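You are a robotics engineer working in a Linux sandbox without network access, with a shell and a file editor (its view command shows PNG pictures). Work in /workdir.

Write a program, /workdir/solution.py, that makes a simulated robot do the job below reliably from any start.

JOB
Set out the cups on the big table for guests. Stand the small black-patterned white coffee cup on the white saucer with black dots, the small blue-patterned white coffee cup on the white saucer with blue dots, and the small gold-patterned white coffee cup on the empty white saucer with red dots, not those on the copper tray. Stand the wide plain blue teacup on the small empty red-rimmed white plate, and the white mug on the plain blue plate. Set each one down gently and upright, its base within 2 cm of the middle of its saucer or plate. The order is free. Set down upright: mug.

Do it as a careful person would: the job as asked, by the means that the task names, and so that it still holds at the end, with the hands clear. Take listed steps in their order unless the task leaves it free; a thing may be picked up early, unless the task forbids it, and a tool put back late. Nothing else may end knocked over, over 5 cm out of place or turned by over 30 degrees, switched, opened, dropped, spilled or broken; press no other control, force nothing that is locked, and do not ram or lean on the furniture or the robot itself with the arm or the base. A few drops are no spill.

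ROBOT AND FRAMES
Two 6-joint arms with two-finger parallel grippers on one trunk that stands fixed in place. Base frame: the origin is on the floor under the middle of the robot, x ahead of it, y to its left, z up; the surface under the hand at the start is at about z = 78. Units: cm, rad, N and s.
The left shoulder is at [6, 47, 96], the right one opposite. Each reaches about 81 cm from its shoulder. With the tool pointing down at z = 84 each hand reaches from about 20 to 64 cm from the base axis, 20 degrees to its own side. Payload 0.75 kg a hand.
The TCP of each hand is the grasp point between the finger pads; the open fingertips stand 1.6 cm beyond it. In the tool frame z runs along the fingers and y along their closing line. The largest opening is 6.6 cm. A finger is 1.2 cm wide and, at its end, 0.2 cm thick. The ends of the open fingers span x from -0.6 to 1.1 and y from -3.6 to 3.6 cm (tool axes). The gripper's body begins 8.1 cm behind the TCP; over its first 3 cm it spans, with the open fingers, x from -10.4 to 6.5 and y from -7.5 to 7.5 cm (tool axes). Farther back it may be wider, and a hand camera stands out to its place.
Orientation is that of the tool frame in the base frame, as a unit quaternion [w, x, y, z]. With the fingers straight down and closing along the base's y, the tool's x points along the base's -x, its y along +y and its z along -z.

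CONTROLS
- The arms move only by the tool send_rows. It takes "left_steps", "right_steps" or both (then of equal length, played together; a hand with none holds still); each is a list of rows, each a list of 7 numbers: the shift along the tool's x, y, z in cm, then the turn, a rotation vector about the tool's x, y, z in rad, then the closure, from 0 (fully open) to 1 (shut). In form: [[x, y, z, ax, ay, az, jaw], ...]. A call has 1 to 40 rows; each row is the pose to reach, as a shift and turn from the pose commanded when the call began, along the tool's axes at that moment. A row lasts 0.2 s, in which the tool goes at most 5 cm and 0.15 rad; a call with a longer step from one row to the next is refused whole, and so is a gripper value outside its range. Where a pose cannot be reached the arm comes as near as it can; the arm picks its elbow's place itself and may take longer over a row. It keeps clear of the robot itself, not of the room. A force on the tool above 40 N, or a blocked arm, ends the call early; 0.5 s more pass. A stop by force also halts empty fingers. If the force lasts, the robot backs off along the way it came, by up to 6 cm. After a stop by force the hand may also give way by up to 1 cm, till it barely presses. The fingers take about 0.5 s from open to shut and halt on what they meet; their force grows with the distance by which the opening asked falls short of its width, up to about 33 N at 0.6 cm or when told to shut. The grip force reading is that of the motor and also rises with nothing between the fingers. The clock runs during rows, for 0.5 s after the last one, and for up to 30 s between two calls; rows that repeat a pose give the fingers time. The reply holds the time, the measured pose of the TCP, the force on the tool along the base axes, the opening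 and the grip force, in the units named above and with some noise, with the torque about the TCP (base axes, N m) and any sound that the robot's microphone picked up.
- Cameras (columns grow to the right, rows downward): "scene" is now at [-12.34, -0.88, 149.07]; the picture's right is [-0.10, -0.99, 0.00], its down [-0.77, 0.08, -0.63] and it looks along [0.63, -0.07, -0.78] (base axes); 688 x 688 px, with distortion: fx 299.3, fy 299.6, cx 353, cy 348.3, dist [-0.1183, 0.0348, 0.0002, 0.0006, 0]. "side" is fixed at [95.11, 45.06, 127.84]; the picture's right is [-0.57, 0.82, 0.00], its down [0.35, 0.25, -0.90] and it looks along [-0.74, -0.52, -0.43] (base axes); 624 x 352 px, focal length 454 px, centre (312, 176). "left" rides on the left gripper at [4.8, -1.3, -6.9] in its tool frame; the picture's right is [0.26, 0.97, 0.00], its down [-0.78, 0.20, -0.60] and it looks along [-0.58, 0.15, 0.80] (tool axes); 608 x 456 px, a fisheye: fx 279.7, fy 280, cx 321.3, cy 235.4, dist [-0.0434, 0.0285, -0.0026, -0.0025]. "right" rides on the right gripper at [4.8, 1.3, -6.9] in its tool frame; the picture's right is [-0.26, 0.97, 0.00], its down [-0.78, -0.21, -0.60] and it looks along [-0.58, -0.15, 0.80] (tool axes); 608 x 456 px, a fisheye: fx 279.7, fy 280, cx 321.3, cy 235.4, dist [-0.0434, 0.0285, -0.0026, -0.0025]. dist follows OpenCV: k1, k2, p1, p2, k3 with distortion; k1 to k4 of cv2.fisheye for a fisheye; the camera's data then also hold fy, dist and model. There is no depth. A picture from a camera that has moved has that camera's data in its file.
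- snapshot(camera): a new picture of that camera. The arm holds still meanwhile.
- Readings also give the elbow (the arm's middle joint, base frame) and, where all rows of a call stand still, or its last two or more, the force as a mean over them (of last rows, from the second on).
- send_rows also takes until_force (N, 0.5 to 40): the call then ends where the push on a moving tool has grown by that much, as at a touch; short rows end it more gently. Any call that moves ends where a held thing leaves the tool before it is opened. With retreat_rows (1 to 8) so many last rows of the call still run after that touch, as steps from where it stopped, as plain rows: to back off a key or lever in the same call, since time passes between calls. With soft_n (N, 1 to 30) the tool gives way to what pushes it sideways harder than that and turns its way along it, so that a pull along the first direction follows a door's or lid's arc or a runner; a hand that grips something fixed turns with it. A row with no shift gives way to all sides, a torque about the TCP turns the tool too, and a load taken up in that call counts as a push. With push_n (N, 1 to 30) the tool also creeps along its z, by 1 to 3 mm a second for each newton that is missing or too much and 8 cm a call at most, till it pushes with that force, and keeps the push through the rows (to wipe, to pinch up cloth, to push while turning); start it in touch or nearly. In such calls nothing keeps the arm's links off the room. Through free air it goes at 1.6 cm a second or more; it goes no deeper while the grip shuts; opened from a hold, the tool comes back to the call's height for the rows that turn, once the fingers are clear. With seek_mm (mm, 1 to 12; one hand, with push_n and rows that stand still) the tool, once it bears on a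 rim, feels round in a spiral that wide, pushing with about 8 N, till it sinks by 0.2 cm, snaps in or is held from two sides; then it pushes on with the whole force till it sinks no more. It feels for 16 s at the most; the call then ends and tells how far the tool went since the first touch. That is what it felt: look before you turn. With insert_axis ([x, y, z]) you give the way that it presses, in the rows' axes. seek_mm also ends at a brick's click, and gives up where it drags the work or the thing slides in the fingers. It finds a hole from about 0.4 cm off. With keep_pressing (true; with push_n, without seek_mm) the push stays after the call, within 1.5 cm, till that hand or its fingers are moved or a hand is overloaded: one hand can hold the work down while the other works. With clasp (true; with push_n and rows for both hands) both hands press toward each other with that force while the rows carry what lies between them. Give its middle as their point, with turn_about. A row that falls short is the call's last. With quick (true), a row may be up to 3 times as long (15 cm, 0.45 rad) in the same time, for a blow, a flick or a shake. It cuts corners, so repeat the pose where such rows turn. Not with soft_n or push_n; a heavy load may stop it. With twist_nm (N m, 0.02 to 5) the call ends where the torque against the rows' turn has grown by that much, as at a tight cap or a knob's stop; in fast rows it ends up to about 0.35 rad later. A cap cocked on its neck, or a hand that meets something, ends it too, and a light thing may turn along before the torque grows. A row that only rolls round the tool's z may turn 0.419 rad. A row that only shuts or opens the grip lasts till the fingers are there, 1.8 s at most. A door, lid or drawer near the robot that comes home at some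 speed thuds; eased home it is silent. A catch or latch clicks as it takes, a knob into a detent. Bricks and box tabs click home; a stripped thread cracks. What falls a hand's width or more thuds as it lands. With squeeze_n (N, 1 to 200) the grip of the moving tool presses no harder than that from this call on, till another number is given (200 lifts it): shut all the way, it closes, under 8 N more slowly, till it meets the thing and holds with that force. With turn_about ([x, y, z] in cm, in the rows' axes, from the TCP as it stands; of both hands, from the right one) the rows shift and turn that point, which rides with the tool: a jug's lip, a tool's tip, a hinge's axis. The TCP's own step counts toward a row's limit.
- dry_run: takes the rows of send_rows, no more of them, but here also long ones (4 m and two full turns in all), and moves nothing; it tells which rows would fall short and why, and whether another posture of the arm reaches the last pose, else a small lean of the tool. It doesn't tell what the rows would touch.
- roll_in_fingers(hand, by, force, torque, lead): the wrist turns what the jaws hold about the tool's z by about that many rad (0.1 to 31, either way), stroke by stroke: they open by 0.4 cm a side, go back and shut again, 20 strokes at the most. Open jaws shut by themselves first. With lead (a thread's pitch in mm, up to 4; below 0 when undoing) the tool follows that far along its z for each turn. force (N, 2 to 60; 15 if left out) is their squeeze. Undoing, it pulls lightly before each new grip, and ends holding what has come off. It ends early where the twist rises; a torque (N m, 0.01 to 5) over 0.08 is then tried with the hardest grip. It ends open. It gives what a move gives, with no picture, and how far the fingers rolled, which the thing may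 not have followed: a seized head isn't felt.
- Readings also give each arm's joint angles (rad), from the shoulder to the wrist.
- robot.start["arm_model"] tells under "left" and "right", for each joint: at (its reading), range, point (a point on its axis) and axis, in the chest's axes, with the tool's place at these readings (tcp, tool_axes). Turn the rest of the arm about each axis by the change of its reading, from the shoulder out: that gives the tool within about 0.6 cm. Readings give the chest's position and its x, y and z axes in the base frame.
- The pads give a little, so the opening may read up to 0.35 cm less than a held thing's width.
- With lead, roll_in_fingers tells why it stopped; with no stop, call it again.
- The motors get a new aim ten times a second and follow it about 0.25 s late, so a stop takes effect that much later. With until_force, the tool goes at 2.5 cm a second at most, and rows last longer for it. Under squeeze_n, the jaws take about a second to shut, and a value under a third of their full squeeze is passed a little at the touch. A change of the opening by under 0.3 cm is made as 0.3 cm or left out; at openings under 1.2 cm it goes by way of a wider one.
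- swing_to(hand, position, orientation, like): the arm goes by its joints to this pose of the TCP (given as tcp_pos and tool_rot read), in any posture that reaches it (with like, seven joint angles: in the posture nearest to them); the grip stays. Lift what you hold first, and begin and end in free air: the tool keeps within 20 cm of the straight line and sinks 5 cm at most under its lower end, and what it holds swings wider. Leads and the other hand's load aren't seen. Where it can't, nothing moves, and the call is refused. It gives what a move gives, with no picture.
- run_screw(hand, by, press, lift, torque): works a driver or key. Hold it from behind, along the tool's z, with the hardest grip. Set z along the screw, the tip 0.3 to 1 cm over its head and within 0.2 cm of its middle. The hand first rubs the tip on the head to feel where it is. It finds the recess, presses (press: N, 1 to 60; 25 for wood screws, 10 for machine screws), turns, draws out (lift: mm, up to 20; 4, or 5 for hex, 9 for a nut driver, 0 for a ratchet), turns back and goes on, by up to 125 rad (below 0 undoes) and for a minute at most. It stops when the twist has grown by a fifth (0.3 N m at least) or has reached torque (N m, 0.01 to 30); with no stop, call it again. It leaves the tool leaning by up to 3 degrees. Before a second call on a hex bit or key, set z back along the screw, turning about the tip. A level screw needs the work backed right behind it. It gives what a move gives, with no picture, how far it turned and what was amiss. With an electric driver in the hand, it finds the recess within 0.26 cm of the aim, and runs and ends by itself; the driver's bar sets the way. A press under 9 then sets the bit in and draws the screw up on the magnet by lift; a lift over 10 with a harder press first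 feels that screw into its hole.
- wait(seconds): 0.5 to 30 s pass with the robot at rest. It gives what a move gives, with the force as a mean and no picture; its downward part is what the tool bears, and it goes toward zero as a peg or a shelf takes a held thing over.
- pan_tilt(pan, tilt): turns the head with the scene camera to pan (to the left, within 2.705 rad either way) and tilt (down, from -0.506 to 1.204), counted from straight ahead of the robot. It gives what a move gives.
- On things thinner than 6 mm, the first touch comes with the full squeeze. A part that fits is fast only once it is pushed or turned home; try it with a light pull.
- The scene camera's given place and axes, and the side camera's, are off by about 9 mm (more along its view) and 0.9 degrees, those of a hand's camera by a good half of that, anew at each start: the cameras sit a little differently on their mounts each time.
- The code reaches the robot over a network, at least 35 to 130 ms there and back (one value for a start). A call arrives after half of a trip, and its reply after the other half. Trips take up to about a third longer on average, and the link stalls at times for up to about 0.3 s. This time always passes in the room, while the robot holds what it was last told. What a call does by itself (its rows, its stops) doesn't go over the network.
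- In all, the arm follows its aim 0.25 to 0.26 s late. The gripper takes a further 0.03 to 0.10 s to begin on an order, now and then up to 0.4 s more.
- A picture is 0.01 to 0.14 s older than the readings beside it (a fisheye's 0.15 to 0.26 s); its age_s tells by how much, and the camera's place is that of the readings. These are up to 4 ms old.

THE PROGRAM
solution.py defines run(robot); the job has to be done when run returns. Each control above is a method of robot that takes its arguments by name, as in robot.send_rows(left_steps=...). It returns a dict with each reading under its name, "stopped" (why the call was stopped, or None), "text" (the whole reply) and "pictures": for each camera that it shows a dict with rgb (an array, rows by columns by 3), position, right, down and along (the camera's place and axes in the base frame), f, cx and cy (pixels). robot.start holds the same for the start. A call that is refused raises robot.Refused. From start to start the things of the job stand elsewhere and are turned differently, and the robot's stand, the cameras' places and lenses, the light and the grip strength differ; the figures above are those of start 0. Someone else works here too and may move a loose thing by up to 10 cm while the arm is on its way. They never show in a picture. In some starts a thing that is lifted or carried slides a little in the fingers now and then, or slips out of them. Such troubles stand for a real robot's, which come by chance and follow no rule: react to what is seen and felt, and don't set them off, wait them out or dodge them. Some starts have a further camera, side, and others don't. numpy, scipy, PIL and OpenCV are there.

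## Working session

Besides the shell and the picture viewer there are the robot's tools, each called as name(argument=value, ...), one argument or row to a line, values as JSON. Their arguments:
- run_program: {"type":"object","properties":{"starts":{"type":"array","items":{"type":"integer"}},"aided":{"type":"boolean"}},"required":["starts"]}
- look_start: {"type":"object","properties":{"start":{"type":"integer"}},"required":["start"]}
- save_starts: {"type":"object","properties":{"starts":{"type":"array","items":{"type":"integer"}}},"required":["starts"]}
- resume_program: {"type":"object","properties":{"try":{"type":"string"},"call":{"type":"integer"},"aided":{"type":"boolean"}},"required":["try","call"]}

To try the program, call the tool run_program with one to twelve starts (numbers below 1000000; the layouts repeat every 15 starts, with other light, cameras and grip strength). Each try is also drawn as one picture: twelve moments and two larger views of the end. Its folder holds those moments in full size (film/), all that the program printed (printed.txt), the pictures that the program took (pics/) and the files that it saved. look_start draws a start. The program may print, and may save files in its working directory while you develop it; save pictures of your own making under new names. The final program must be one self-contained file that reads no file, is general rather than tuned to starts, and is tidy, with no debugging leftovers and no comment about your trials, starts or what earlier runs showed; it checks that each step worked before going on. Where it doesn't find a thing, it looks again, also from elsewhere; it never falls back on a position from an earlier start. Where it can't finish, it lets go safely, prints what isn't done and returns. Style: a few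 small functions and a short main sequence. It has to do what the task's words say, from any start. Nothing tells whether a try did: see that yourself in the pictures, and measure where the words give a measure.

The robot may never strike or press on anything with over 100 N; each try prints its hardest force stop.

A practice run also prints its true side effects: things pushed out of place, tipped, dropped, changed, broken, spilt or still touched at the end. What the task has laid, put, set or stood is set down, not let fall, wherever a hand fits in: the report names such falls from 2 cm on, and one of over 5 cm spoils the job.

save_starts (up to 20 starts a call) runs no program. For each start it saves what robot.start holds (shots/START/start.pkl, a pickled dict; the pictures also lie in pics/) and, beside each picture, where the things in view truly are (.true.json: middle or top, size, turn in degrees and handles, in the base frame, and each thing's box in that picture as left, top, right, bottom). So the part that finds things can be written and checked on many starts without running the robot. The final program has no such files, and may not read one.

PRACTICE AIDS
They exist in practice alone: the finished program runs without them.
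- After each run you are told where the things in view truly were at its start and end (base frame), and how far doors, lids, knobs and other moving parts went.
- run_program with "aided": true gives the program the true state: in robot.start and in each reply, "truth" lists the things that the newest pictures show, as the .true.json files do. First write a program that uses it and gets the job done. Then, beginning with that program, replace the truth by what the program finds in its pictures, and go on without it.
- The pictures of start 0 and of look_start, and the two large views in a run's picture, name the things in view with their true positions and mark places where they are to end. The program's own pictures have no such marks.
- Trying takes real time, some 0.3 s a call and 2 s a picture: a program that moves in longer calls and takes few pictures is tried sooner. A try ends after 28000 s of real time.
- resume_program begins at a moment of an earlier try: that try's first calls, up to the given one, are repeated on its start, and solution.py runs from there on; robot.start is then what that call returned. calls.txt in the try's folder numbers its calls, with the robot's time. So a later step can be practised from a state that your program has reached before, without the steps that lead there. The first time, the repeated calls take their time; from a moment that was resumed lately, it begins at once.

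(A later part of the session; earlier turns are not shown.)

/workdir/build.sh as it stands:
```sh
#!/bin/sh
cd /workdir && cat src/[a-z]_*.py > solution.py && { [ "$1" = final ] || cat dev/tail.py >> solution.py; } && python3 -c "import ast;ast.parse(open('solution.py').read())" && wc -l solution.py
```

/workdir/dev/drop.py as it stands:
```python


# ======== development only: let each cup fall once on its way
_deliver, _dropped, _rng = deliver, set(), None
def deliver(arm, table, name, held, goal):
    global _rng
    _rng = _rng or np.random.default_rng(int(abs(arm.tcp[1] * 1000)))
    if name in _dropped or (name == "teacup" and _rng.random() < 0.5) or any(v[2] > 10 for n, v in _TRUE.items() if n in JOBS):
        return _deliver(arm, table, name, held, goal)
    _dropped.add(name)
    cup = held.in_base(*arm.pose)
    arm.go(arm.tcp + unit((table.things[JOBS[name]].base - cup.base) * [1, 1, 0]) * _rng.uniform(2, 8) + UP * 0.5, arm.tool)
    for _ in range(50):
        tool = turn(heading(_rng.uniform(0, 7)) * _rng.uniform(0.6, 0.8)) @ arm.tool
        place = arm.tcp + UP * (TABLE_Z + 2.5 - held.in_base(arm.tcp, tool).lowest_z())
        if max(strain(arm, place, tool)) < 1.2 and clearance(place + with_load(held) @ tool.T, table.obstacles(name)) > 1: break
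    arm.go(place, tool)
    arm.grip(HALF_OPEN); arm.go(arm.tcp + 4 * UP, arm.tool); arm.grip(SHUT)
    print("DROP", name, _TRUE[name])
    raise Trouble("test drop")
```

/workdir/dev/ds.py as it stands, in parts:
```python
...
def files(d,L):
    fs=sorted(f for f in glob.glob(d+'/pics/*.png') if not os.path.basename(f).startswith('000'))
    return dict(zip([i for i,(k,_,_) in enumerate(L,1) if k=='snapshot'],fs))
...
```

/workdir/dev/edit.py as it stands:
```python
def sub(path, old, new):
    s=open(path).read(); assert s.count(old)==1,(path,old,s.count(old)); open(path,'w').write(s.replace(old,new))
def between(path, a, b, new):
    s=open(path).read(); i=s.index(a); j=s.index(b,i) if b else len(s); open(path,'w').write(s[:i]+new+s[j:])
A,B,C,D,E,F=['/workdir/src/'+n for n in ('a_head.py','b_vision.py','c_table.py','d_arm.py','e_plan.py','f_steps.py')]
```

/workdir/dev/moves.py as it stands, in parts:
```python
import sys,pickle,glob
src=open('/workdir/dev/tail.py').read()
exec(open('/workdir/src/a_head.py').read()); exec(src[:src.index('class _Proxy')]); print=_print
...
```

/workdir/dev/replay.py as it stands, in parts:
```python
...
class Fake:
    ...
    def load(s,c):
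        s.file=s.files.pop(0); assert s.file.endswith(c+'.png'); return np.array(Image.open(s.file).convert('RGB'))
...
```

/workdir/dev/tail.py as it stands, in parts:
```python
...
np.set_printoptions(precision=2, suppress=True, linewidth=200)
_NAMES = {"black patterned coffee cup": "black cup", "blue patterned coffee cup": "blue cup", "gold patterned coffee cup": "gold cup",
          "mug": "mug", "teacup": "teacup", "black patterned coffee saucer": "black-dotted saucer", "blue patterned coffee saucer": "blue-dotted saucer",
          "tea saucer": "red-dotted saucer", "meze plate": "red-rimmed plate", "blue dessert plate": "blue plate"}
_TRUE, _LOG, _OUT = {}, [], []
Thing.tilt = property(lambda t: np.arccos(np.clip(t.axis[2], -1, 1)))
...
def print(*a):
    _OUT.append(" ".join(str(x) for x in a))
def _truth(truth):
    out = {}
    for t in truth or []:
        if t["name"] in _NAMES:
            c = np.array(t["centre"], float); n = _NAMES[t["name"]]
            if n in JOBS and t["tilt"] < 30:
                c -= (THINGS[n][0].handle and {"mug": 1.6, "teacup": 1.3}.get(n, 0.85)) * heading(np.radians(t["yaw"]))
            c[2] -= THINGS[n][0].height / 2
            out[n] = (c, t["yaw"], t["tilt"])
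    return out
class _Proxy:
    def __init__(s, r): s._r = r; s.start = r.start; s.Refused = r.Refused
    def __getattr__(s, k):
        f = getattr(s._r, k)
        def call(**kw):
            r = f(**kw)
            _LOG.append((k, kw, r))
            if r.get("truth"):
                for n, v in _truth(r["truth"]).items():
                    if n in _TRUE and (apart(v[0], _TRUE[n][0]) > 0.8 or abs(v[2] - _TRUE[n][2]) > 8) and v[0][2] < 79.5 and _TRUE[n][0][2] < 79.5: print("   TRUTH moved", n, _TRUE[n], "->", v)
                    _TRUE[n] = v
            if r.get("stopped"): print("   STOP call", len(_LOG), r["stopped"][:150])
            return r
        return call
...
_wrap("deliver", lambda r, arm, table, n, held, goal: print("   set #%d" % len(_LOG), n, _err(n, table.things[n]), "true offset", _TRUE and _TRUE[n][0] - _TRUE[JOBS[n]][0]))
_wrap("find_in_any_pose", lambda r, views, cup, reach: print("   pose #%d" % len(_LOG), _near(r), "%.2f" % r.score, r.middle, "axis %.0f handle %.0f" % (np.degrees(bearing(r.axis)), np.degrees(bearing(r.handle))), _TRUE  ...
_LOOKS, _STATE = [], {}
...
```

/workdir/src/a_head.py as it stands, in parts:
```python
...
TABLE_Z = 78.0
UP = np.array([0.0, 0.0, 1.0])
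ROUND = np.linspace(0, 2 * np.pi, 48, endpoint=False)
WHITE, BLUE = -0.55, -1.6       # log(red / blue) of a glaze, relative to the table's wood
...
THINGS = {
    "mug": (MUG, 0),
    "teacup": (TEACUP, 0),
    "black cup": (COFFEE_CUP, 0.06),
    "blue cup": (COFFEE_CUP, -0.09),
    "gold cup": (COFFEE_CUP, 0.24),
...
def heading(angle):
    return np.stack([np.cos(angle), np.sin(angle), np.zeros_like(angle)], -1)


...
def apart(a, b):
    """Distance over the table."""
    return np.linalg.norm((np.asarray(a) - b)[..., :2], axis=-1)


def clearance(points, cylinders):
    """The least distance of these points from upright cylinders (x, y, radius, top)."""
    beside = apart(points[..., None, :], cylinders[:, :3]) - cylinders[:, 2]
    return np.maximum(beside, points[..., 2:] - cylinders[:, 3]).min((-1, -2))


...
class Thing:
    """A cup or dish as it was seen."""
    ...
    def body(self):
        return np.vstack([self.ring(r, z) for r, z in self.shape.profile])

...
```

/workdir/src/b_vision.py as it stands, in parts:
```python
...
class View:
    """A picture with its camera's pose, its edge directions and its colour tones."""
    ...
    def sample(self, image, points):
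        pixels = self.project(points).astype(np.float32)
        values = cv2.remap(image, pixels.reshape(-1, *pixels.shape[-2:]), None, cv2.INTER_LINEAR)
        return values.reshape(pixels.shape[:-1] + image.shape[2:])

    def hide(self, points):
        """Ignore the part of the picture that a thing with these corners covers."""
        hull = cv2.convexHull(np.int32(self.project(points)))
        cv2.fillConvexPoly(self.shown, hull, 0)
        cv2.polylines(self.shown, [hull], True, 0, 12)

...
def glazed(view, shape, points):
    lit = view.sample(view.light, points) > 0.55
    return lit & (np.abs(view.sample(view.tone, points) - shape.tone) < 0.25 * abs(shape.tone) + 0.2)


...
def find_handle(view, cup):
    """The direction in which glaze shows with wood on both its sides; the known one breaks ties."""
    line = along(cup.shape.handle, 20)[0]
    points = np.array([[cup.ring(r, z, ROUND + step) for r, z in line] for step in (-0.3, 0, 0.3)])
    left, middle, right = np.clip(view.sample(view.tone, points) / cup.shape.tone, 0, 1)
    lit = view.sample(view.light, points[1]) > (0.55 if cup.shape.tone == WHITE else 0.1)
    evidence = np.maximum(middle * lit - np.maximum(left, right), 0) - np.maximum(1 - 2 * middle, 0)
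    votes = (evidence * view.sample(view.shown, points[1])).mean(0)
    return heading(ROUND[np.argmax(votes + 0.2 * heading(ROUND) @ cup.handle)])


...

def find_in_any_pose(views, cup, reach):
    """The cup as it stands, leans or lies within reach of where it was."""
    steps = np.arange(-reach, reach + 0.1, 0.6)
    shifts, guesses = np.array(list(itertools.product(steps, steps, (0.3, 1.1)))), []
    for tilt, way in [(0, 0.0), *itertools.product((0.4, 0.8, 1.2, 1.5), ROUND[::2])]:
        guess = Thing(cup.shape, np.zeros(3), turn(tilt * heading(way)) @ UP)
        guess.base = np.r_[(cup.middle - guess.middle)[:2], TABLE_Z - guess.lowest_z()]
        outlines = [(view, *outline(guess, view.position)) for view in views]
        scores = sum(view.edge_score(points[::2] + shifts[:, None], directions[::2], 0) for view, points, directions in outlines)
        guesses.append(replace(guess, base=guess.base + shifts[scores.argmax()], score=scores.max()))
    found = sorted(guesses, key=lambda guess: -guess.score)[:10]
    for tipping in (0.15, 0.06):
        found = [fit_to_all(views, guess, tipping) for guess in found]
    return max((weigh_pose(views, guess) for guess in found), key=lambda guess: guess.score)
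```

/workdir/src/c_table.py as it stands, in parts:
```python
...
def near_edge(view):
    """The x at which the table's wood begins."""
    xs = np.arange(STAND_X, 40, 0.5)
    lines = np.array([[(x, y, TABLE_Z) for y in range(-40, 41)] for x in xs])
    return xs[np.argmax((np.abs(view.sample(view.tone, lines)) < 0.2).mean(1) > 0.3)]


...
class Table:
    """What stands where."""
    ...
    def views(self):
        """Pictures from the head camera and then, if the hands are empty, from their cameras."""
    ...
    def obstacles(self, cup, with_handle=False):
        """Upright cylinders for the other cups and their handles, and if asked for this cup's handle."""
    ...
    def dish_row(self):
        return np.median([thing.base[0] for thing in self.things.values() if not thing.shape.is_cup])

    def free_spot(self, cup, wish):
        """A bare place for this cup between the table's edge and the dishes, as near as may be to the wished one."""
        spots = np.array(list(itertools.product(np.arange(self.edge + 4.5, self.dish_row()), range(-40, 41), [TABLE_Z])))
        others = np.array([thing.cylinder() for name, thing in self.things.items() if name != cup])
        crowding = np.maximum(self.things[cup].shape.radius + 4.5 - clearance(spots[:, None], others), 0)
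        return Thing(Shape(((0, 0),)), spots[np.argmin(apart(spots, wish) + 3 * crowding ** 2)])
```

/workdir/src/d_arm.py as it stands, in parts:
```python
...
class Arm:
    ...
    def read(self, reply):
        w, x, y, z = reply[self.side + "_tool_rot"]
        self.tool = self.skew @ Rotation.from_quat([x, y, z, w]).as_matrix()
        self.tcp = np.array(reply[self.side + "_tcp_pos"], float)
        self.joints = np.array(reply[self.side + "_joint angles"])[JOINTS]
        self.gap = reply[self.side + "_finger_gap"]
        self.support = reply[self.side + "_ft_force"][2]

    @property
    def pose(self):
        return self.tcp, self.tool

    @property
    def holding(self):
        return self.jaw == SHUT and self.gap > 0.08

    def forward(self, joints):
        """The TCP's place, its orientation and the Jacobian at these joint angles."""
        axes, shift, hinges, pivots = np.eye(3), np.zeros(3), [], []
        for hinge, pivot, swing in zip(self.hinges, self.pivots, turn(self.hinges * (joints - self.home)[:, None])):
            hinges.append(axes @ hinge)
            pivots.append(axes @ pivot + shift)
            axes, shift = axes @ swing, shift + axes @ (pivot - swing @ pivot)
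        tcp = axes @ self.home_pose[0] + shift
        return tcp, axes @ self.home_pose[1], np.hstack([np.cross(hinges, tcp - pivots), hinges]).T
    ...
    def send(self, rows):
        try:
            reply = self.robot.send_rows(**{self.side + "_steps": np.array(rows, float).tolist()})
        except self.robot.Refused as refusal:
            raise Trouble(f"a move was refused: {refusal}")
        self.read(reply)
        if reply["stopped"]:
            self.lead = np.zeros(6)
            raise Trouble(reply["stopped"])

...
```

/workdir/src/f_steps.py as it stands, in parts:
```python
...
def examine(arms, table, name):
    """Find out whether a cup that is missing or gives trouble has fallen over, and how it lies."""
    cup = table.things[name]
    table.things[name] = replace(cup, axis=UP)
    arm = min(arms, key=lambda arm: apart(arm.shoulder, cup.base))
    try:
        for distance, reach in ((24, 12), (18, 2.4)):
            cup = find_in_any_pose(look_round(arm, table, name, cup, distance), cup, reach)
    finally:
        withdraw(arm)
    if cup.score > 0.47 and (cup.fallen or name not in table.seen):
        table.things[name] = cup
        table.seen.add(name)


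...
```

```bash
cd /workdir; for s in 66 70 71 73 74; do echo "== $s"; grep -E "pose|DROP|can't|no safe|not done|Trouble" runs/020_start$s/out.txt | cut -c1-220 | head -40; done
```

```text
== 66
DROP black cup (array([35.6, -2. , 77.6]), -131.0, 87)
   pose #38 black cup 0.59 [36.38 -1.14 80.41] axis -39 handle -128 -131.0 err [0.26 0.2  0.08] tilt 85/87
   pose #44 black cup 0.62 [36.35 -1.27 80.26] axis -39 handle -129 -131.0 err [ 0.23  0.07 -0.08] tilt 85/87
   pose #64 black cup 0.69 [36.67  0.24 80.45] axis -62 handle -151 -153.0 err [ 0.54 -0.26  0.11] tilt 87/87
   pose #70 black cup 0.67 [36.8   0.3  80.35] axis -63 handle -152 -153.0 err [ 0.66 -0.19 -0.01] tilt 85/87
DROP mug (array([28.53, 38.89, 78.05]), -84.0, 0)
   pose #148 mug 0.44 [28.09 39.34 82.3 ] axis 5 handle -90 -84.0 err [-0.44  0.45 -0.  ] tilt 2/0
   pose #154 mug 0.47 [28.39 39.37 82.17] axis 7 handle -75 -84.0 err [-0.14  0.48 -0.13] tilt 2/0
mug: the cup or its dish can't be seen
   pose #163 mug 0.02 [34.74 39.69 84.39] axis 21 handle 46 -84.0 err [6.96 1.57 0.92] tilt 50/0
   pose #169 mug -0.22 [35.24 37.14 84.21] axis 117 handle -171 -84.0 err [ 5.15 -2.01  1.68] tilt 26/0
DROP blue cup (array([22.47, 17.62, 78.  ]), -74.0, 0)
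   pose #241 blue cup 0.55 [22.71 18.06 81.18] axis -51 handle -142 -74.0 err [0.24 0.44 0.58] tilt 1/0
   pose #247 blue cup 0.50 [22.72 17.89 81.02] axis -50 handle -75 -74.0 err [0.26 0.27 0.42] tilt 1/0
DROP gold cup (array([ 26.6, -11.5,  77.6]), -64.0, 87)
   pose #326 black cup 0.35 [46.43 -2.62 80.76] axis -68 handle -158 -53.0 err [ 0.45 -1.52 -0.35] tilt 69/0
   pose #332 black cup 0.39 [43.64 -3.41 81.18] axis 48 handle 134 -53.0 err [-2.13 -1.39 -0.06] tilt 72/0
gold cup: the cup or its dish can't be seen
   pose #341 gold cup 0.63 [ 26.43 -10.96  80.79] axis -153 handle -63 -64.0 err [ 0.2  -0.2   0.41] tilt 87/87
   pose #347 gold cup 0.62 [ 26.44 -10.92  80.7 ] axis -153 handle -64 -64.0 err [ 0.2  -0.17  0.33] tilt 87/87
gold cup: no safe grip was found
   pose #356 gold cup 0.62 [ 26.42 -10.94  80.67] axis -153 handle -63 -64.0 err [ 0.19 -0.18  0.29] tilt 87/87
   pose #362 gold cup 0.61 [ 26.43 -10.92  80.65] axis -153 handle -63 -64.0 err [ 0.21 -0.18  0.38] tilt 87/87
gold cup: no safe grip was found
   pose #371 gold cup 0.63 [ 26.41 -10.97  80.69] axis -153 handle -63 -64.0 err [ 0.18 -0.22  0.31] tilt 87/87
   pose #377 gold cup 0.62 [ 26.45 -10.93  80.61] axis -153 handle -64 -64.0 err [ 0.22 -0.17  0.24] tilt 87/87
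gold cup: no safe grip was found
   pose #386 gold cup 0.63 [ 26.39 -10.98  80.75] axis -153 handle -63 -64.0 err [ 0.17 -0.23  0.37] tilt 87/87
   pose #392 gold cup 0.61 [ 26.43 -10.92  80.67] axis -153 handle -64 -64.0 err [ 0.2  -0.16  0.29] tilt 88/87
gold cup: no safe grip was found
== 70
DROP black cup (array([36.47, -1.84, 78.  ]), 81.0, 0)
   pose #38 black cup 0.62 [36.22 -1.92 80.48] axis 16 handle 83 81.0 err [-0.25 -0.08 -0.12] tilt 2/0
   pose #44 black cup 0.58 [36.35 -1.98 80.51] axis 18 handle -30 81.0 err [-0.12 -0.14 -0.09] tilt 1/0
DROP mug (array([26.9 , 16.4 , 76.05]), -57.0, 89)
   pose #95 mug 0.11 [50.91 19.08 83.48] axis 127 handle 41 -57.0 err [25.21  3.72  2.99] tilt 65/89
   pose #101 mug 0.21 [54.02 16.96 81.59] axis -171 handle -77 -57.0 err [27.46 -0.99  1.42] tilt 55/89
mug: the cup or its dish can't be seen
   pose #126 mug -0.10 [40.52 17.25 83.3 ] axis 15 handle 5 -57.0 err [14.83  0.96  1.96] tilt 41/89
   pose #132 mug 0.09 [39.84 14.22 81.91] axis 64 handle -25 -57.0 err [14.25 -2.79  0.92] tilt 89/89
mug: the cup or its dish can't be seen
   pose #284 mug 0.06 [40.12 15.71 82.3 ] axis 11 handle -77 -57.0 err [13.57 -2.24  1.9 ] tilt 64/89
   pose #290 mug 0.17 [40.91 12.73 83.07] axis 3 handle 51 -57.0 err [14.62 -2.92  1.49] tilt 63/89
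mug: the cup or its dish can't be seen
   pose #315 mug 0.07 [39.98 15.78 82.47] axis 14 handle 108 -57.0 err [12.6   0.89  2.39] tilt 63/89
   pose #321 mug 0.16 [42.38 13.42 82.67] axis -57 handle -127 -57.0 err [14.56 -4.18  1.85] tilt 46/89
mug: the cup or its dish can't be seen
   pose #346 mug 0.09 [45.05 19.04 84.12] axis -38 handle 25 -57.0 err [19.57  3.3   3.47] tilt 26/89
   pose #352 mug -0.04 [47.61 16.58 83.97] axis 131 handle 58 -57.0 err [21.55  1.52  3.43] tilt 26/89
mug: the cup or its dish can't be seen
== 71
DROP black cup (array([29.17, -1.62, 78.  ]), 74.0, 0)
   pose #81 black cup 0.78 [28.52 -2.2  81.12] axis -23 handle 75 74.0 err [-0.64 -0.58  0.52] tilt 1/0
   pose #87 black cup 0.78 [28.59 -2.15 80.8 ] axis 63 handle 75 74.0 err [-0.57 -0.53  0.2 ] tilt 1/0
DROP mug (array([22.04, 27.2 , 78.05]), -88.0, 0)
   pose #153 mug 0.57 [22.05 26.44 82.34] axis 129 handle -90 -88.0 err [ 0.   -0.76  0.04] tilt 1/0
   pose #159 mug 0.58 [21.74 26.67 82.18] axis 77 handle -90 -88.0 err [-0.31 -0.52 -0.12] tilt 1/0
DROP teacup (array([ 27.71, -14.5 ,  78.  ]), -95.0, 0)
   pose #215 teacup 0.20 [ 27.6  -13.98  81.36] axis 77 handle -90 -95.0 err [-0.12  0.53  0.26] tilt 1/0
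   pose #221 teacup 0.18 [ 27.33 -13.9   81.35] axis -50 handle -98 -95.0 err [-0.38  0.6   0.25] tilt 2/0
teacup: the cup or its dish can't be seen
   pose #230 teacup 0.21 [ 27.24 -13.78  81.41] axis -40 handle -90 -95.0 err [-0.47  0.72  0.31] tilt 3/0
   pose #236 teacup 0.15 [ 27.27 -13.91  81.37] axis -58 handle -98 -95.0 err [-0.44  0.59  0.27] tilt 2/0
DROP blue cup (array([28.76, 17.15, 78.  ]), -94.0, 0)
   pose #289 blue cup 0.65 [28.36 16.91 81.08] axis -64 handle -98 -94.0 err [-0.4  -0.24  0.48] tilt 1/0
   pose #295 blue cup 0.61 [28.46 17.06 80.88] axis -26 handle -98 -94.0 err [-0.3  -0.09  0.28] tilt 0/0
DROP gold cup (array([26.8, -4.5, 77.6]), 128.0, 87)
   pose #345 black cup 0.24 [37.55  5.6  80.72] axis -147 handle -58 76.0 err [-1.63 -0.57 -0.64] tilt 86/0
   pose #351 black cup 0.33 [38.11  3.84 80.09] axis 60 handle 150 76.0 err [-2.22 -1.21 -1.01] tilt 73/0
gold cup: the cup or its dish can't be seen
   pose #376 black cup 0.20 [37.54  4.48 81.44] axis -124 handle -32 76.0 err [-1.45 -1.37 -0.13] tilt 93/0
   pose #382 black cup 0.30 [37.18  4.26 80.89] axis 31 handle -51 76.0 err [-1.91 -1.83 -0.49] tilt 69/0
gold cup: the cup or its dish can't be seen
   pose #395 black cup 0.21 [37.7   4.47 81.31] axis -126 handle -35 76.0 err [-1.3  -1.42 -0.23] tilt 92/0
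   pose #401 black cup 0.30 [37.35  3.9  81.14] axis 47 handle 130 76.0 err [-2.77 -0.95 -0.2 ] tilt 66/0
   pose #414 black cup 0.23 [37.85  4.66 81.09] axis -126 handle -37 76.0 err [-1.16 -1.24 -0.45] tilt 89/0
   pose #420 black cup 0.34 [38.14  3.54 80.78] axis 73 handle 155 76.0 err [-2.18 -1.6  -0.6 ] tilt 69/0
   pose #432 black cup 0.26 [37.86  4.62 81.09] axis -124 handle -33 76.0 err [-1.14 -1.25 -0.48] tilt 91/0
   pose #438 black cup 0.30 [37.02  4.4  80.98] axis 33 handle -53 76.0 err [-2.07 -1.73 -0.29] tilt 68/0
== 73
DROP black cup (array([30.35,  4.59, 78.  ]), 179.0, 0)
   pose #38 black cup 0.66 [30.98  5.03 81.4 ] axis -110 handle 172 179.0 err [0.63 0.44 0.8 ] tilt 2/0
   pose #44 black cup 0.70 [30.93  5.11 81.31] axis -118 handle 180 179.0 err [0.58 0.52 0.71] tilt 2/0
DROP mug (array([27.31, 34.89, 78.05]), -83.0, 0)
   pose #97 mug 0.44 [28.31 34.18 82.4 ] axis 172 handle -90 -83.0 err [ 1.   -0.71  0.1 ] tilt 4/0
   pose #103 mug 0.45 [27.79 34.52 82.5 ] axis 158 handle -90 -83.0 err [ 0.48 -0.37  0.2 ] tilt 3/0
mug: the cup or its dish can't be seen
   pose #112 mug 0.46 [27.97 34.2  82.67] axis 165 handle -98 -83.0 err [ 0.66 -0.69  0.37] tilt 3/0
   pose #118 mug 0.46 [27.78 34.48 82.54] axis 158 handle -105 -83.0 err [ 0.48 -0.41  0.24] tilt 3/0
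DROP teacup (array([ 26.36, -16.75,  78.  ]), -126.0, 0)
   pose #170 teacup 0.24 [ 26.57 -17.15  81.32] axis 24 handle -127 -126.0 err [ 0.21 -0.4   0.22] tilt 1/0
   pose #176 teacup 0.26 [ 26.56 -17.15  81.29] axis -1 handle -127 -126.0 err [ 0.19 -0.4   0.19] tilt 1/0
teacup: the cup or its dish can't be seen
   pose #185 teacup 0.27 [ 26.57 -17.05  81.28] axis -35 handle -127 -126.0 err [ 0.21 -0.3   0.18] tilt 2/0
   pose #191 teacup 0.26 [ 26.61 -17.16  81.2 ] axis 17 handle -127 -126.0 err [ 0.25 -0.41  0.1 ] tilt 1/0
DROP blue cup (array([26.84, 10.7 , 78.  ]), -173.0, 0)
   pose #241 blue cup 0.66 [27.58 10.98 81.15] axis -159 handle 180 -173.0 err [0.73 0.28 0.55] tilt 3/0
   pose #247 blue cup 0.65 [27.32 11.21 81.3 ] axis -127 handle -173 -173.0 err [0.47 0.51 0.7 ] tilt 3/0
DROP gold cup (array([23.45, -2.38, 78.  ]), -58.0, 0)
   pose #299 gold cup 0.65 [23.82 -2.61 80.53] axis 134 handle -60 -58.0 err [ 0.37 -0.23 -0.07] tilt 1/0
   pose #305 gold cup 0.66 [23.79 -2.61 80.57] axis 129 handle -60 -58.0 err [ 0.34 -0.23 -0.03] tilt 1/0
== 74
DROP black cup (array([27.55,  7.69, 78.  ]), 1.0, 0)
   pose #47 black cup 0.78 [27.13  7.67 80.92] axis 76 handle -0 1.0 err [-0.42 -0.01  0.32] tilt 1/0
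   pose #53 black cup 0.69 [27.13  7.7  80.79] axis 67 handle 7 1.0 err [-0.42  0.02  0.19] tilt 2/0
DROP mug (array([33.  , 31.  , 77.75]), -90.0, 50)
   pose #104 mug 0.66 [33.29 31.95 83.03] axis -43 handle -94 -90.0 err [ 0.19 -0.36  0.11] tilt 49/50
   pose #110 mug 0.68 [33.28 32.04 82.98] axis -40 handle -48 -90.0 err [ 0.93  0.31 -0.29] tilt 53/50
   STOP call 142 stopped in row 7 (left hand): the held thing left the tool; the commanded pose is now the measured one
mug: stopped in row 7 (left hand): the held thing left the tool; the commanded pose is now the measured one
   pose #153 mug 0.58 [25.73 36.45 82.19] axis 121 handle -68 -69.0 err [ 0.1  -0.45 -0.11] tilt 1/0
   pose #159 mug 0.61 [25.74 36.59 82.19] axis 124 handle -75 -69.0 err [ 0.11 -0.3  -0.11] tilt 1/0
DROP teacup (array([ 30.79, -20.71,  78.  ]), -57.0, 0)
   pose #211 teacup 0.11 [ 31.37 -20.41  81.24] axis -155 handle -60 -57.0 err [0.58 0.3  0.14] tilt 2/0
   pose #217 teacup 0.10 [ 31.12 -20.4   81.29] axis -0 handle -60 -57.0 err [0.32 0.31 0.19] tilt 0/0
teacup: the cup or its dish can't be seen
   pose #233 teacup 0.10 [ 31.22 -20.36  81.37] axis -80 handle -60 -57.0 err [0.43 0.35 0.27] tilt 1/0
   pose #239 teacup 0.10 [ 31.12 -20.41  81.29] axis 46 handle -60 -57.0 err [0.33 0.3  0.19] tilt 0/0
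DROP blue cup (array([36.3,  4.4, 77.6]), 44.0, 87)
   pose #289 blue cup 0.73 [35.26  3.68 80.64] axis -45 handle 44 44.0 err [-0.45 -0.15  0.23] tilt 86/87
   pose #295 blue cup 0.72 [35.47  3.68 80.56] axis -45 handle 44 44.0 err [-0.24 -0.15  0.14] tilt 87/87
blue cup: no safe grip was found
   pose #308 blue cup 0.73 [35.36  3.61 80.59] axis -45 handle 44 44.0 err [-0.34 -0.22  0.18] tilt 87/87
   pose #314 blue cup 0.73 [35.46  3.68 80.57] axis -45 handle 44 44.0 err [-0.25 -0.14  0.15] tilt 87/87
blue cup: no safe grip was found
   pose #373 blue cup 0.72 [35.36  3.6  80.62] axis -45 handle 44 44.0 err [-0.34 -0.23  0.2 ] tilt 87/87
   pose #379 blue cup 0.74 [35.45  3.68 80.53] axis -45 handle 44 44.0 err [-0.26 -0.15  0.11] tilt 87/87
blue cup: no safe grip was found
   pose #391 blue cup 0.73 [35.36  3.59 80.55] axis -46 handle 44 44.0 err [-0.34 -0.24  0.14] tilt 87/87
   pose #397 blue cup 0.73 [35.45  3.65 80.54] axis -45 handle 44 44.0 err [-0.26 -0.17  0.12] tilt 87/87
blue cup: no safe grip was found
   pose #410 blue cup 0.31 [36.02  4.55 81.71] axis -162 handle -74 44.0 err [-0.05 -0.66  1.48] tilt 47/87
   pose #416 blue cup 0.73 [35.49  3.7  80.54] axis -45 handle 44 44.0 err [-0.22 -0.13  0.13] tilt 87/87
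blue cup: no safe grip was found
```

```bash
cd /workdir; cat dev/show_looks.py | head -40; grep -n -A14 "DROP mug" runs/020_start70/out.txt | cut -c1-200; grep -n -A24 "DROP gold" runs/020_start71/out.txt | cut -c1-200; cat dev/t_pose.py
```

```text
import sys
exec(open('/workdir/dev/ds.py').read())
ims=[]
for spec in sys.argv[1:]:
    run,call=spec.split('#'); l=[l for l in looks(run) if l['call']==int(call)][0]
    v=view_of(l); im=np.array(Image.open(l['file']).convert('RGB'))
    if l.get('track') and l['track'][1]:
        t=thing(l['track'][1]); draw(v,im,outline(t,v.position)[0],(0,255,0))
        if t.shape.is_cup: draw(v,im,t.handle_line(),(255,0,255),2)
    if l.get('held'):
        t=to_base(l,thing(l['held'])); draw(v,im,outline(t,v.position)[0],(255,0,0))
    cv2.putText(im,tag(l),(5,20),0,0.6,(255,255,0),2); ims.append(im)
while len(ims)%2: ims.append(ims[0]*0)
Image.fromarray(np.vstack([np.hstack(ims[i:i+2]) for i in range(0,len(ims),2)])).save('/tmp/v.png')
46:DROP mug (array([26.9 , 16.4 , 76.05]), -57.0, 89)
47-mug: test drop
48-survey #89 missing {'mug'} | scores [0.71 0.57 0.61 0.64 0.77 0.6  0.56 0.72 0.66] | set {'black cup': 0.7}
49-   map err [0.67 0.52 0.39 0.44 0.14 0.53 0.44 0.32 0.29]
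50-   pose #95 mug 0.11 [50.91 19.08 83.48] axis 127 handle 41 -57.0 err [25.21  3.72  2.99] tilt 65/89
51-   pose #101 mug 0.21 [54.02 16.96 81.59] axis -171 handle -77 -57.0 err [27.46 -0.99  1.42] tilt 55/89
52-mug: the cup or its dish can't be seen
53-survey #120 missing {'mug'} | scores [0.71 0.57 0.61 0.64 0.77 0.6  0.56 0.72 0.66] | set {'black cup': 0.7}
54-   map err [0.67 0.52 0.42 0.44 0.14 0.53 0.42 0.32 0.3 ]
55-   pose #126 mug -0.10 [40.52 17.25 83.3 ] axis 15 handle 5 -57.0 err [14.83  0.96  1.96] tilt 41/89
56-   pose #132 mug 0.09 [39.84 14.22 81.91] axis 64 handle -25 -57.0 err [14.25 -2.79  0.92] tilt 89/89
57-mug: the cup or its dish can't be seen
58-survey #151 missing {'mug'} | scores [0.72 0.55 0.62 0.64 0.77 0.6  0.57 0.73 0.67] | set {'black cup': 0.7}
59-   map err [0.65 0.52 0.38 0.44 0.15 0.53 0.43 0.29 0.29]
60-   pinch cost 0.0 right yaw 15 lean 7
145:DROP gold cup (array([26.8, -4.5, 77.6]), 128.0, 87)
146-gold cup: test drop
147-survey #339 missing {'gold cup'} | scores [0.55 0.66 0.58 0.54 0.57 0.44 0.58 0.6  0.75] | set {'black cup': 0.3, 'mug': 0.4, 'teacup': 0.2, 'blue cup': 0.3}
148-   map err [0.91 0.64 0.67 0.85 1.35 0.93 1.07 1.17 1.08]
149-   pose #345 black cup 0.24 [37.55  5.6  80.72] axis -147 handle -58 76.0 err [-1.63 -0.57 -0.64] tilt 86/0
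150-   pose #351 black cup 0.33 [38.11  3.84 80.09] axis 60 handle 150 76.0 err [-2.22 -1.21 -1.01] tilt 73/0
151-gold cup: the cup or its dish can't be seen
152-survey #370 missing {'gold cup'} | scores [0.55 0.66 0.58 0.54 0.57 0.44 0.58 0.6  0.75] | set {'black cup': 0.3, 'mug': 0.4, 'teacup': 0.2, 'blue cup': 0.3}
153-   map err [0.91 0.63 0.67 0.85 1.35 0.93 1.07 1.18 1.08]
154-   pose #376 black cup 0.20 [37.54  4.48 81.44] axis -124 handle -32 76.0 err [-1.45 -1.37 -0.13] tilt 93/0
155-   pose #382 black cup 0.30 [37.18  4.26 80.89] axis 31 handle -51 76.0 err [-1.91 -1.83 -0.49] tilt 69/0
156-gold cup: the cup or its dish can't be seen
157-survey #389 missing - | scores [0.55 0.66 0.54 0.54 0.33 0.57 0.42 0.58 0.6  0.76] | set {'black cup': 0.3, 'mug': 0.3, 'teacup': 0.2, 'blue cup': 0.3}
158-   map err [0.93 0.64 0.65 0.88 1.22 1.29 0.91 1.15 1.22 1.08]
159-   pose #395 black cup 0.21 [37.7   4.47 81.31] axis -126 handle -35 76.0 err [-1.3  -1.42 -0.23] tilt 92/0
160-   pose #401 black cup 0.30 [37.35  3.9  81.14] axis 47 handle 130 76.0 err [-2.77 -0.95 -0.2 ] tilt 66/0
161-   pinch cost 3.5 left yaw -90 lean 10
162-PLAN gold cup [25.6  -4.71 78.  ] left yaw -90 lean 10 -> dish [42.   17.11 78.  ]
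163-   track #404 gold cup LOST 
164-gold cup: it is no longer where it was
165-survey #408 missing - | scores [0.55 0.65 0.55 0.56 0.34 0.56 0.42 0.57 0.6  0.76] | set {'black cup': 0.3, 'mug': 0.4, 'teacup': 0.2, 'blue cup': 0.3}
166-   map err [0.9  0.63 0.66 0.86 1.02 1.33 0.89 1.13 1.18 1.08]
167-   pose #414 black cup 0.23 [37.85  4.66 81.09] axis -126 handle -37 76.0 err [-1.16 -1.24 -0.45] tilt 89/0
168-   pose #420 black cup 0.34 [38.14  3.54 80.78] axis 73 handle 155 76.0 err [-2.18 -1.6  -0.6 ] tilt 69/0
169-   pinch cost 3.4 left yaw -90 lean 10
exec(open('/workdir/dev/ds.py').read())
s=open('/workdir/src/d_arm.py').read(); exec(s[s.index('def finger_corners'):s.index('def blend')])
import sys,time,re
if len(sys.argv)>2: exec(open(sys.argv[2]).read())
part=int(sys.argv[1]); cases=[]
for run in ['016_start51','016_start52','016_start53','018_start65','018_start66','018_start67','018_start69']:
    L={l['call']:l for l in looks(run)}; last=None; seen=set()
    poses=[(int(m[1]),m[2],float(m[3]),np.array(m[4].split(),float)) for m in re.finditer(r'pose #(\d+) (\w+ ?\w*) ([\d.]+) \[(.*?)\]',open(f'/workdir/runs/{run}/out.txt').read())]
    for (c0,_,_,m0),(c,n,sc,m) in zip(poses[::2],poses[1::2]):
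        ls=[L[c-4],L[c-2],L[c]]; T=ls[0]['truth'][n]; key=(n,*T[0].round(0),T[2])
        if key in seen or T[0][2]<70: continue
        seen.add(key); cases.append((run,c,n,sc,m0,ls,T))
for run,c,n,sc,m0,ls,T in cases[part::2]:
    views=[view_of(l) for l in ls]
    for l,v in zip(ls,views):
        for side in (-1,1): v.hide(l['tcp']+np.array(finger_corners(l['gap'],side))@l['tool'].T)
        for o,(p,y,t) in l['truth'].items():
            if o in JOBS and o!=n and t<5: v.hide(Thing(THINGS[o][0],p).body())
    shape=THINGS[n][0]; t0=time.time()
    r=find_in_any_pose(views,Thing(shape,m0-UP*shape.height/2),2.4)
    mid=T[0]+UP*shape.height/2; est=r.middle+r.handle*(T[2]>=30)*{8.5:1.6,6.2:1.3,5.2:.85}[shape.height]
    print(run[1:3],run[-2:],c,n[:4],'was %.2f now %.2f'%(sc,r.score),'tilt %.0f/%d'%(np.degrees(np.arccos(r.axis[2])),T[2]),'axis %.0f'%np.degrees(bearing(r.axis)),'handle err %.0f'%abs((np.degrees(bearing(r.handle))-T[1]+180)%360-180),'err %.1f'%np.linalg.norm(est-mid),'%.0fs'%(time.time()-t0))
```

```bash
cd /workdir; cat dev/ds.py | head -40; OMP_NUM_THREADS=1 python3 dev/show_looks.py 020_start71#391 020_start71#393 020_start71#395 020_start70#91 020_start70#93 020_start70#95
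```

```text
import pickle,glob,numpy as np
from PIL import Image
exec(open('/workdir/src/a_head.py').read()+open('/workdir/src/b_vision.py').read())
np.set_printoptions(precision=2,suppress=True,linewidth=200)
import os
def files(d,L):
    fs=sorted(f for f in glob.glob(d+'/pics/*.png') if not os.path.basename(f).startswith('000'))
    return dict(zip([i for i,(k,_,_) in enumerate(L,1) if k=='snapshot'],fs))
def looks(pat='*'):
    out=[]
    for d in sorted(glob.glob(f'/workdir/runs/{pat}')):
        if os.path.exists(d+'/looks.pkl'): out+=pickle.load(open(d+'/looks.pkl','rb'))
        elif os.path.exists(d+'/out.txt'):
            D=pickle.load(open(d+'/log.pkl','rb')); F=files(d,D['log'])
            out+=[dict(l,run=d,file=F[l['call']]) for l in D.get('looks',[])]
    return out
def view_of(l):
    v=View(dict(l['lens'],rgb=np.array(Image.open(l['file']).convert('RGB')))); v.position=l['position']; v.axes=l['axes']; return v
def thing(d): return Thing(THINGS[d['shape']][0],d['base'].copy(),d['axis'],d['handle'] if 'handle' in d else heading(ROUND[d['votes'].argmax()]),d['score'])
def to_base(l,t): return replace(t,base=l['tcp']+l['tool']@t.base,axis=l['tool']@t.axis)
def draw(v,im,pts,col,r=1):
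    for p in v.project(pts): cv2.circle(im,(int(p[0]*8),int(p[1]*8)),r*8,col,-1,shift=3)
def tag(l): return l['run'].split('/')[-1].replace('_start','s')+'#%d'%l['call']
```

View /tmp/v.png

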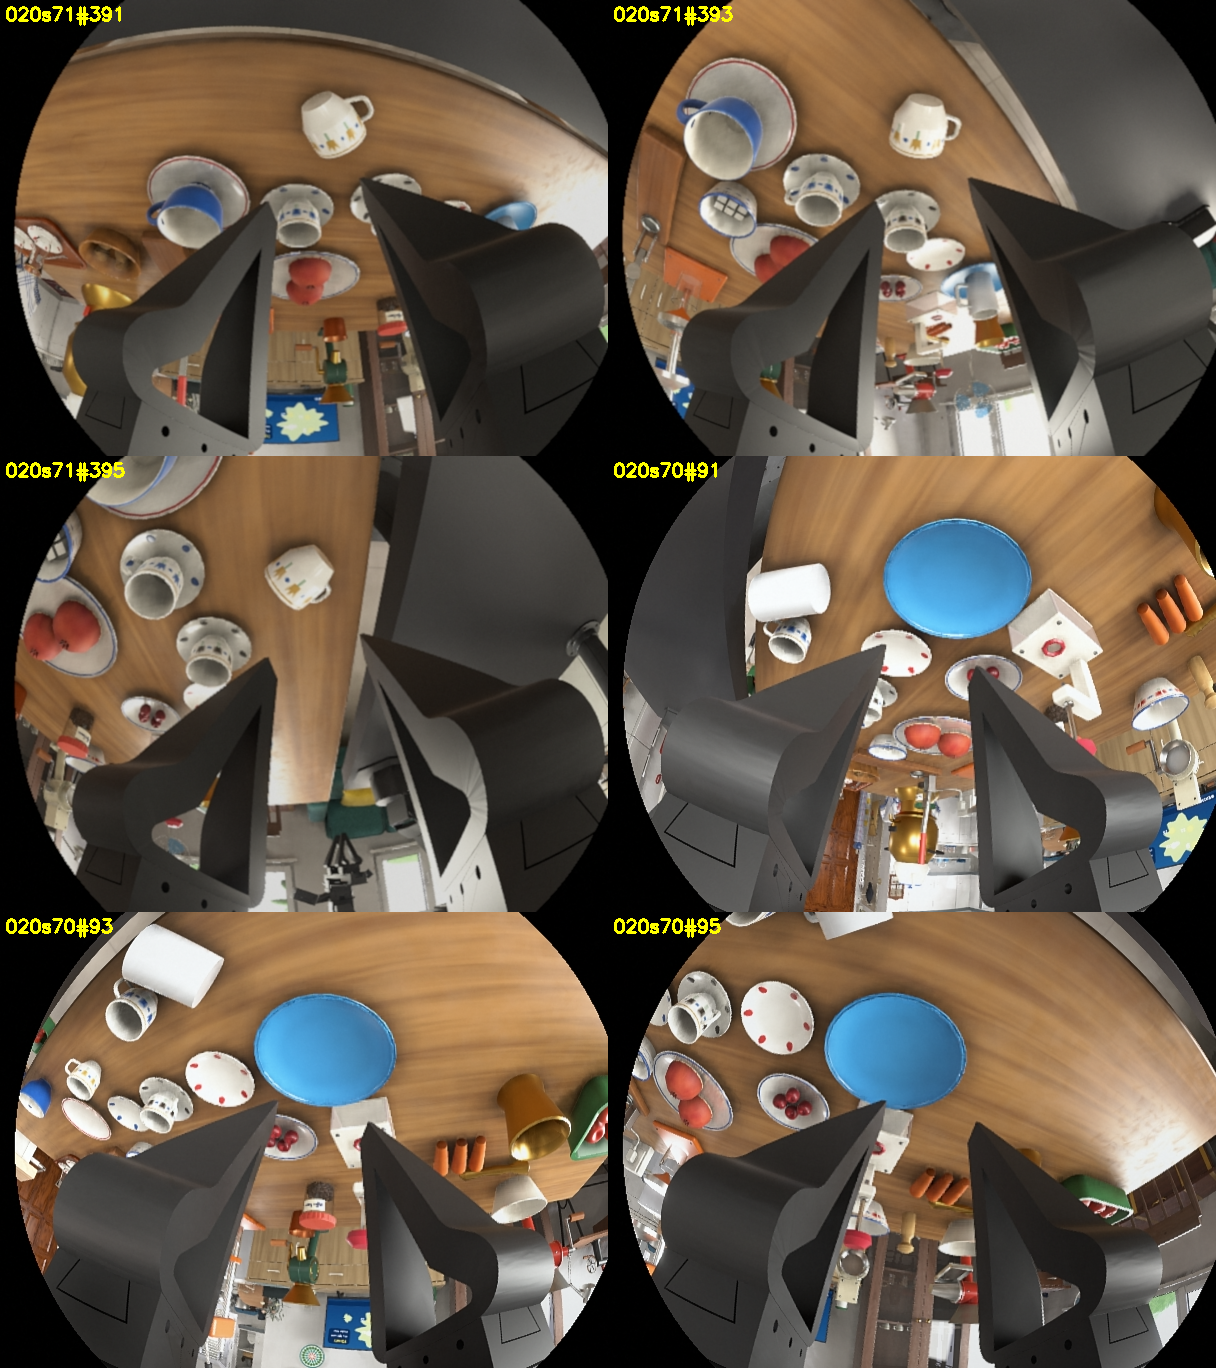

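```bash
cd /workdir; cp -r src /tmp/src_v4b; cat dev/edit.py; cat > /tmp/e.py <<'EOF'
exec(open('/workdir/dev/edit.py').read())
sub(A,'''    @property
    def height(self):
        return self.profile[-1][1]
''','''    @property
    def height(self):
        return self.profile[-1][1]

    @property
    def dimmest(self):
        """The glaze's least brightness, relative to the table's wood."""
        return 0.55 if self.tone == WHITE else 0.1
''')
sub(B,"lit = view.sample(view.light, points) > 0.55","lit = view.sample(view.light, points) > shape.dimmest")
sub(B,"> (0.55 if cup.shape.tone == WHITE else 0.1)","> cup.shape.dimmest")
sub(B,'''def find_in_any_pose(views, cup, reach):
    """The cup as it stands, leans or lies within reach of where it was."""
''','''def find_in_any_pose(views, cup, reach, obstacles):
    """The cup as it stands, leans or lies within reach of where it was, and clear of the obstacles."""
''')
sub(B,'''    for tilt, way in [(0, 0.0), *''','''    crowded = clearance((cup.middle + shifts)[:, None], obstacles) < 0.7 * cup.shape.radius
    for tilt, way in [(0, 0.0), *''')
sub(B,'''for view, points, directions in outlines)
''','''for view, points, directions in outlines)
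        scores -= crowded
''')
between(C,'    def free_spot(self, cup, wish):','        others = np.array','''    def strip(self, margin):
        """Places between the table's edge and the dishes."""
        return np.array(list(itertools.product(np.arange(self.edge + margin, self.dish_row()), range(-40, 41), [TABLE_Z])))

    def stray_glaze(self, cup):
        """The place near a lost cup where the head camera sees its glaze and no other thing accounts for it."""
        view, spots, lost = next(self.views()), self.strip(1), self.things[cup]
        for name in self.things.keys() - {cup}:
            view.hide(self.things[name].body())
        discs = spots[:, None] + 1.5 * heading(ROUND) + 2.5 * UP
        shares = (glazed(view, lost.shape, discs) * view.sample(view.shown, discs)).mean(-1)
        return spots[np.argmax(shares - apart(spots, lost.base) / 40)]

    def free_spot(self, cup, wish):
        """A bare place for this cup, as near as may be to the wished one."""
        spots = self.strip(4.5)
''')
sub(F,'''    cup = table.things[name]
    table.things[name] = replace(cup, axis=UP)
''','''    cup = replace(table.things[name], base=table.stray_glaze(name), axis=UP)
    table.things[name] = replace(table.things[name], axis=UP)
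''')
sub(F,"cup, distance), cup, reach)","cup, distance), cup, reach, table.obstacles(name))")
sub(F,"((24, 12), (18, 2.4))","((24, 9), (18, 2.4))")
sub('/workdir/dev/tail.py','lambda r, views, cup, reach:','lambda r, views, cup, reach, obs:')
EOF
python3 /tmp/e.py; tail -25 src/c_table.py
cat > dev/t_stray.py <<'EOF'
exec(open('/workdir/dev/ds.py').read()+open('/workdir/src/c_table.py').read())
STAND_X=17.3
import re
tail=open('/workdir/dev/tail.py').read(); exec(tail[tail.index('_NAMES ='):tail.index('_TRUE, _LOG')]); exec(tail[tail.index('def _truth'):tail.index('class _Proxy')])
for d in sorted(glob.glob('/workdir/runs/01[689]*')+glob.glob('/workdir/runs/02*')):
    D=pickle.load(open(d+'/log.pkl','rb')); L=D['log']; F=files(d,L); txt=open(d+'/out.txt').read()
    for m in re.finditer(r'DROP ([a-z ]+) \(.*?\n(?:.*\n)*?survey #(\d+)',txt):
        name,c=m[1],int(m[2]); calls=[i for i in range(c-6,c+1) if L[i-1][0]=='snapshot' and L[i-1][1]['camera']=='scene']
        if not calls: continue
        c=calls[0]; T={}
        for k,kw,r in L[:c]: T.update(_truth(r.get('truth')))
        # hand place at the last shut
        for k,kw,r in L[:c]:
            for s in ('left','right'):
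                if k=='send_rows' and s+'_steps' in kw and kw[s+'_steps'][-1][6]==1: hand=np.array(r[s+'_tcp_pos'])
        v=View(dict(L[c-1][2]['pictures']['scene'],rgb=np.array(Image.open(F[c]).convert('RGB'))))
        t=Table(None,[]); t.views=lambda: iter([v]); t.edge=near_edge(v)
        t.things={n:Thing(THINGS[n][0],p) for n,(p,y,tl) in T.items()}
        t.things[name]=Thing(THINGS[name][0],np.r_[hand[:2],78])
        s=t.stray_glaze(name)
        print(d[-11:],name,'tilt',T[name][2],'at',T[name][0][:2],'hand off %.1f'%apart(hand,T[name][0]),'stray off %.1f'%apart(s,T[name][0]))
EOF
OMP_NUM_THREADS=1 python3 dev/t_stray.py
```

```text
def sub(path, old, new):
    s=open(path).read(); assert s.count(old)==1,(path,old,s.count(old)); open(path,'w').write(s.replace(old,new))
def between(path, a, b, new):
    s=open(path).read(); i=s.index(a); j=s.index(b,i) if b else len(s); open(path,'w').write(s[:i]+new+s[j:])
A,B,C,D,E,F=['/workdir/src/'+n for n in ('a_head.py','b_vision.py','c_table.py','d_arm.py','e_plan.py','f_steps.py')]
        dishes = [thing.cylinder() for thing in self.things.values() if not thing.shape.is_cup]
        return np.array(dishes + [[0, 0, 1000, TABLE_Z], [self.dish_row() + 1008, 0, 1000, TABLE_Z + 8]])

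    def dish_row(self):
        return np.median([thing.base[0] for thing in self.things.values() if not thing.shape.is_cup])

    def strip(self, margin):
        """Places between the table's edge and the dishes."""
        return np.array(list(itertools.product(np.arange(self.edge + margin, self.dish_row()), range(-40, 41), [TABLE_Z])))

    def stray_glaze(self, cup):
        """The place near a lost cup where the head camera sees its glaze and no other thing accounts for it."""
        view, spots, lost = next(self.views()), self.strip(1), self.things[cup]
        for name in self.things.keys() - {cup}:
            view.hide(self.things[name].body())
        discs = spots[:, None] + 1.5 * heading(ROUND) + 2.5 * UP
        shares = (glazed(view, lost.shape, discs) * view.sample(view.shown, discs)).mean(-1)
        return spots[np.argmax(shares - apart(spots, lost.base) / 40)]

    def free_spot(self, cup, wish):
        """A bare place for this cup, as near as may be to the wished one."""
        spots = self.strip(4.5)
        others = np.array([thing.cylinder() for name, thing in self.things.items() if name != cup])
        crowding = np.maximum(self.things[cup].shape.radius + 4.5 - clearance(spots[:, None], others), 0)
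        return Thing(Shape(((0, 0),)), spots[np.argmin(apart(spots, wish) + 3 * crowding ** 2)])
016_start51 black cup tilt 0 at [35.    1.54] hand off 2.0 stray off 1.7
016_start51 mug tilt 0 at [28.72 38.48] hand off 3.4 stray off 1.2
016_start51 blue cup tilt 87 at [26.4 12.5] hand off 5.5 stray off 3.0
016_start53 black cup tilt 0 at [33.84 -1.17] hand off 1.4 stray off 1.3
018_start65 mug tilt 0 at [29.53 42.89] hand off 3.5 stray off 4.0
018_start65 gold cup tilt 71 at [34.7  0. ] hand off 5.6 stray off 1.1
018_start66 black cup tilt 0 at [32.37  0.24] hand off 2.7 stray off 2.5
018_start66 mug tilt 0 at [28.41 32.92] hand off 5.2 stray off 2.5
018_start66 blue cup tilt 0 at [26.55 19.24] hand off 2.1 stray off 0.3
018_start66 gold cup tilt 71 at [ 25.9 -12.5] hand off 8.9 stray off 2.4
018_start67 mug tilt 0 at [32.76 42.19] hand off 3.3 stray off 4.2
018_start67 blue cup tilt 0 at [35.89  8.31] hand off 3.9 stray off 1.6
018_start69 black cup tilt 60 at [44.8  1.3] hand off 6.5 stray off 6.0
018_start69 mug tilt 20 at [30.92 34.38] hand off 0.6 stray off 8.1
019_start68 black cup tilt 0 at [34.51 -2.75] hand off 1.8 stray off 1.5
019_start68 mug tilt 0 at [30.96 16.59] hand off 6.6 stray off 5.1
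019_start68 teacup tilt 0 at [ 32.27 -33.33] hand off 6.8 stray off 1.5
019_start68 blue cup tilt 0 at [31.03  2.64] hand off 3.3 stray off 2.8
019_start68 gold cup tilt 0 at [ 38.31 -12.84] hand off 2.7 stray off 1.0
019_start70 black cup tilt 71 at [35.1 -2.7] hand off 3.7 stray off 1.3
019_start70 mug tilt 0 at [29.41 32.  ] hand off 4.0 stray off 3.1
019_start72 black cup tilt 0 at [29.38  0.23] hand off 4.6 stray off 1.3
019_start72 mug tilt 0 at [27.36 24.2 ] hand off 6.9 stray off 4.8
019_start72 teacup tilt 0 at [ 29.59 -22.88] hand off 3.1 stray off 0.8
019_start72 blue cup tilt 0 at [29.45  4.85] hand off 5.6 stray off 0.9
019_start72 gold cup tilt 39 at [ 34.5 -11. ] hand off 1.9 stray off 0.2
020_start66 black cup tilt 87 at [35.6 -2. ] hand off 3.2 stray off 1.0
020_start66 mug tilt 0 at [28.53 38.89] hand off 3.8 stray off 2.9
020_start66 blue cup tilt 0 at [22.47 17.62] hand off 2.5 stray off 2.4
020_start66 gold cup tilt 87 at [ 26.6 -11.5] hand off 9.5 stray off 2.7
020_start70 black cup tilt 0 at [36.47 -1.84] hand off 3.2 stray off 1.2
020_start70 mug tilt 89 at [26.9 16.4] hand off 14.0 stray off 6.1
020_start71 black cup tilt 0 at [29.17 -1.62] hand off 2.4 stray off 2.3
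020_start71 mug tilt 0 at [22.04 27.2 ] hand off 6.3 stray off 6.1
020_start71 teacup tilt 0 at [ 27.71 -14.5 ] hand off 1.7 stray off 2.4
020_start71 blue cup tilt 0 at [28.76 17.15] hand off 2.0 stray off 0.2
020_start71 gold cup tilt 87 at [26.8 -4.5] hand off 0.8 stray off 1.1
020_start73 black cup tilt 0 at [30.35  4.59] hand off 2.4 stray off 0.6
020_start73 mug tilt 0 at [27.31 34.89] hand off 5.2 stray off 5.1
020_start73 teacup tilt 0 at [ 26.36 -16.75] hand off 1.3 stray off 2.1
020_start73 blue cup tilt 0 at [26.84 10.7 ] hand off 4.7 stray off 3.5
020_start73 gold cup tilt 0 at [23.45 -2.38] hand off 2.6 stray off 2.3
020_start74 black cup tilt 0 at [27.55  7.69] hand off 2.2 stray off 1.9
020_start74 mug tilt 50 at [33. 31.] hand off 1.6 stray off 3.4
020_start74 teacup tilt 0 at [ 30.79 -20.71] hand off 1.6 stray off 1.7
020_start74 blue cup tilt 87 at [36.3  4.4] hand off 10.0 stray off 2.1
```

```bash
cd /workdir; ./build.sh; cat dev/drop.py >> solution.py
```

```text
1097 solution.py
```

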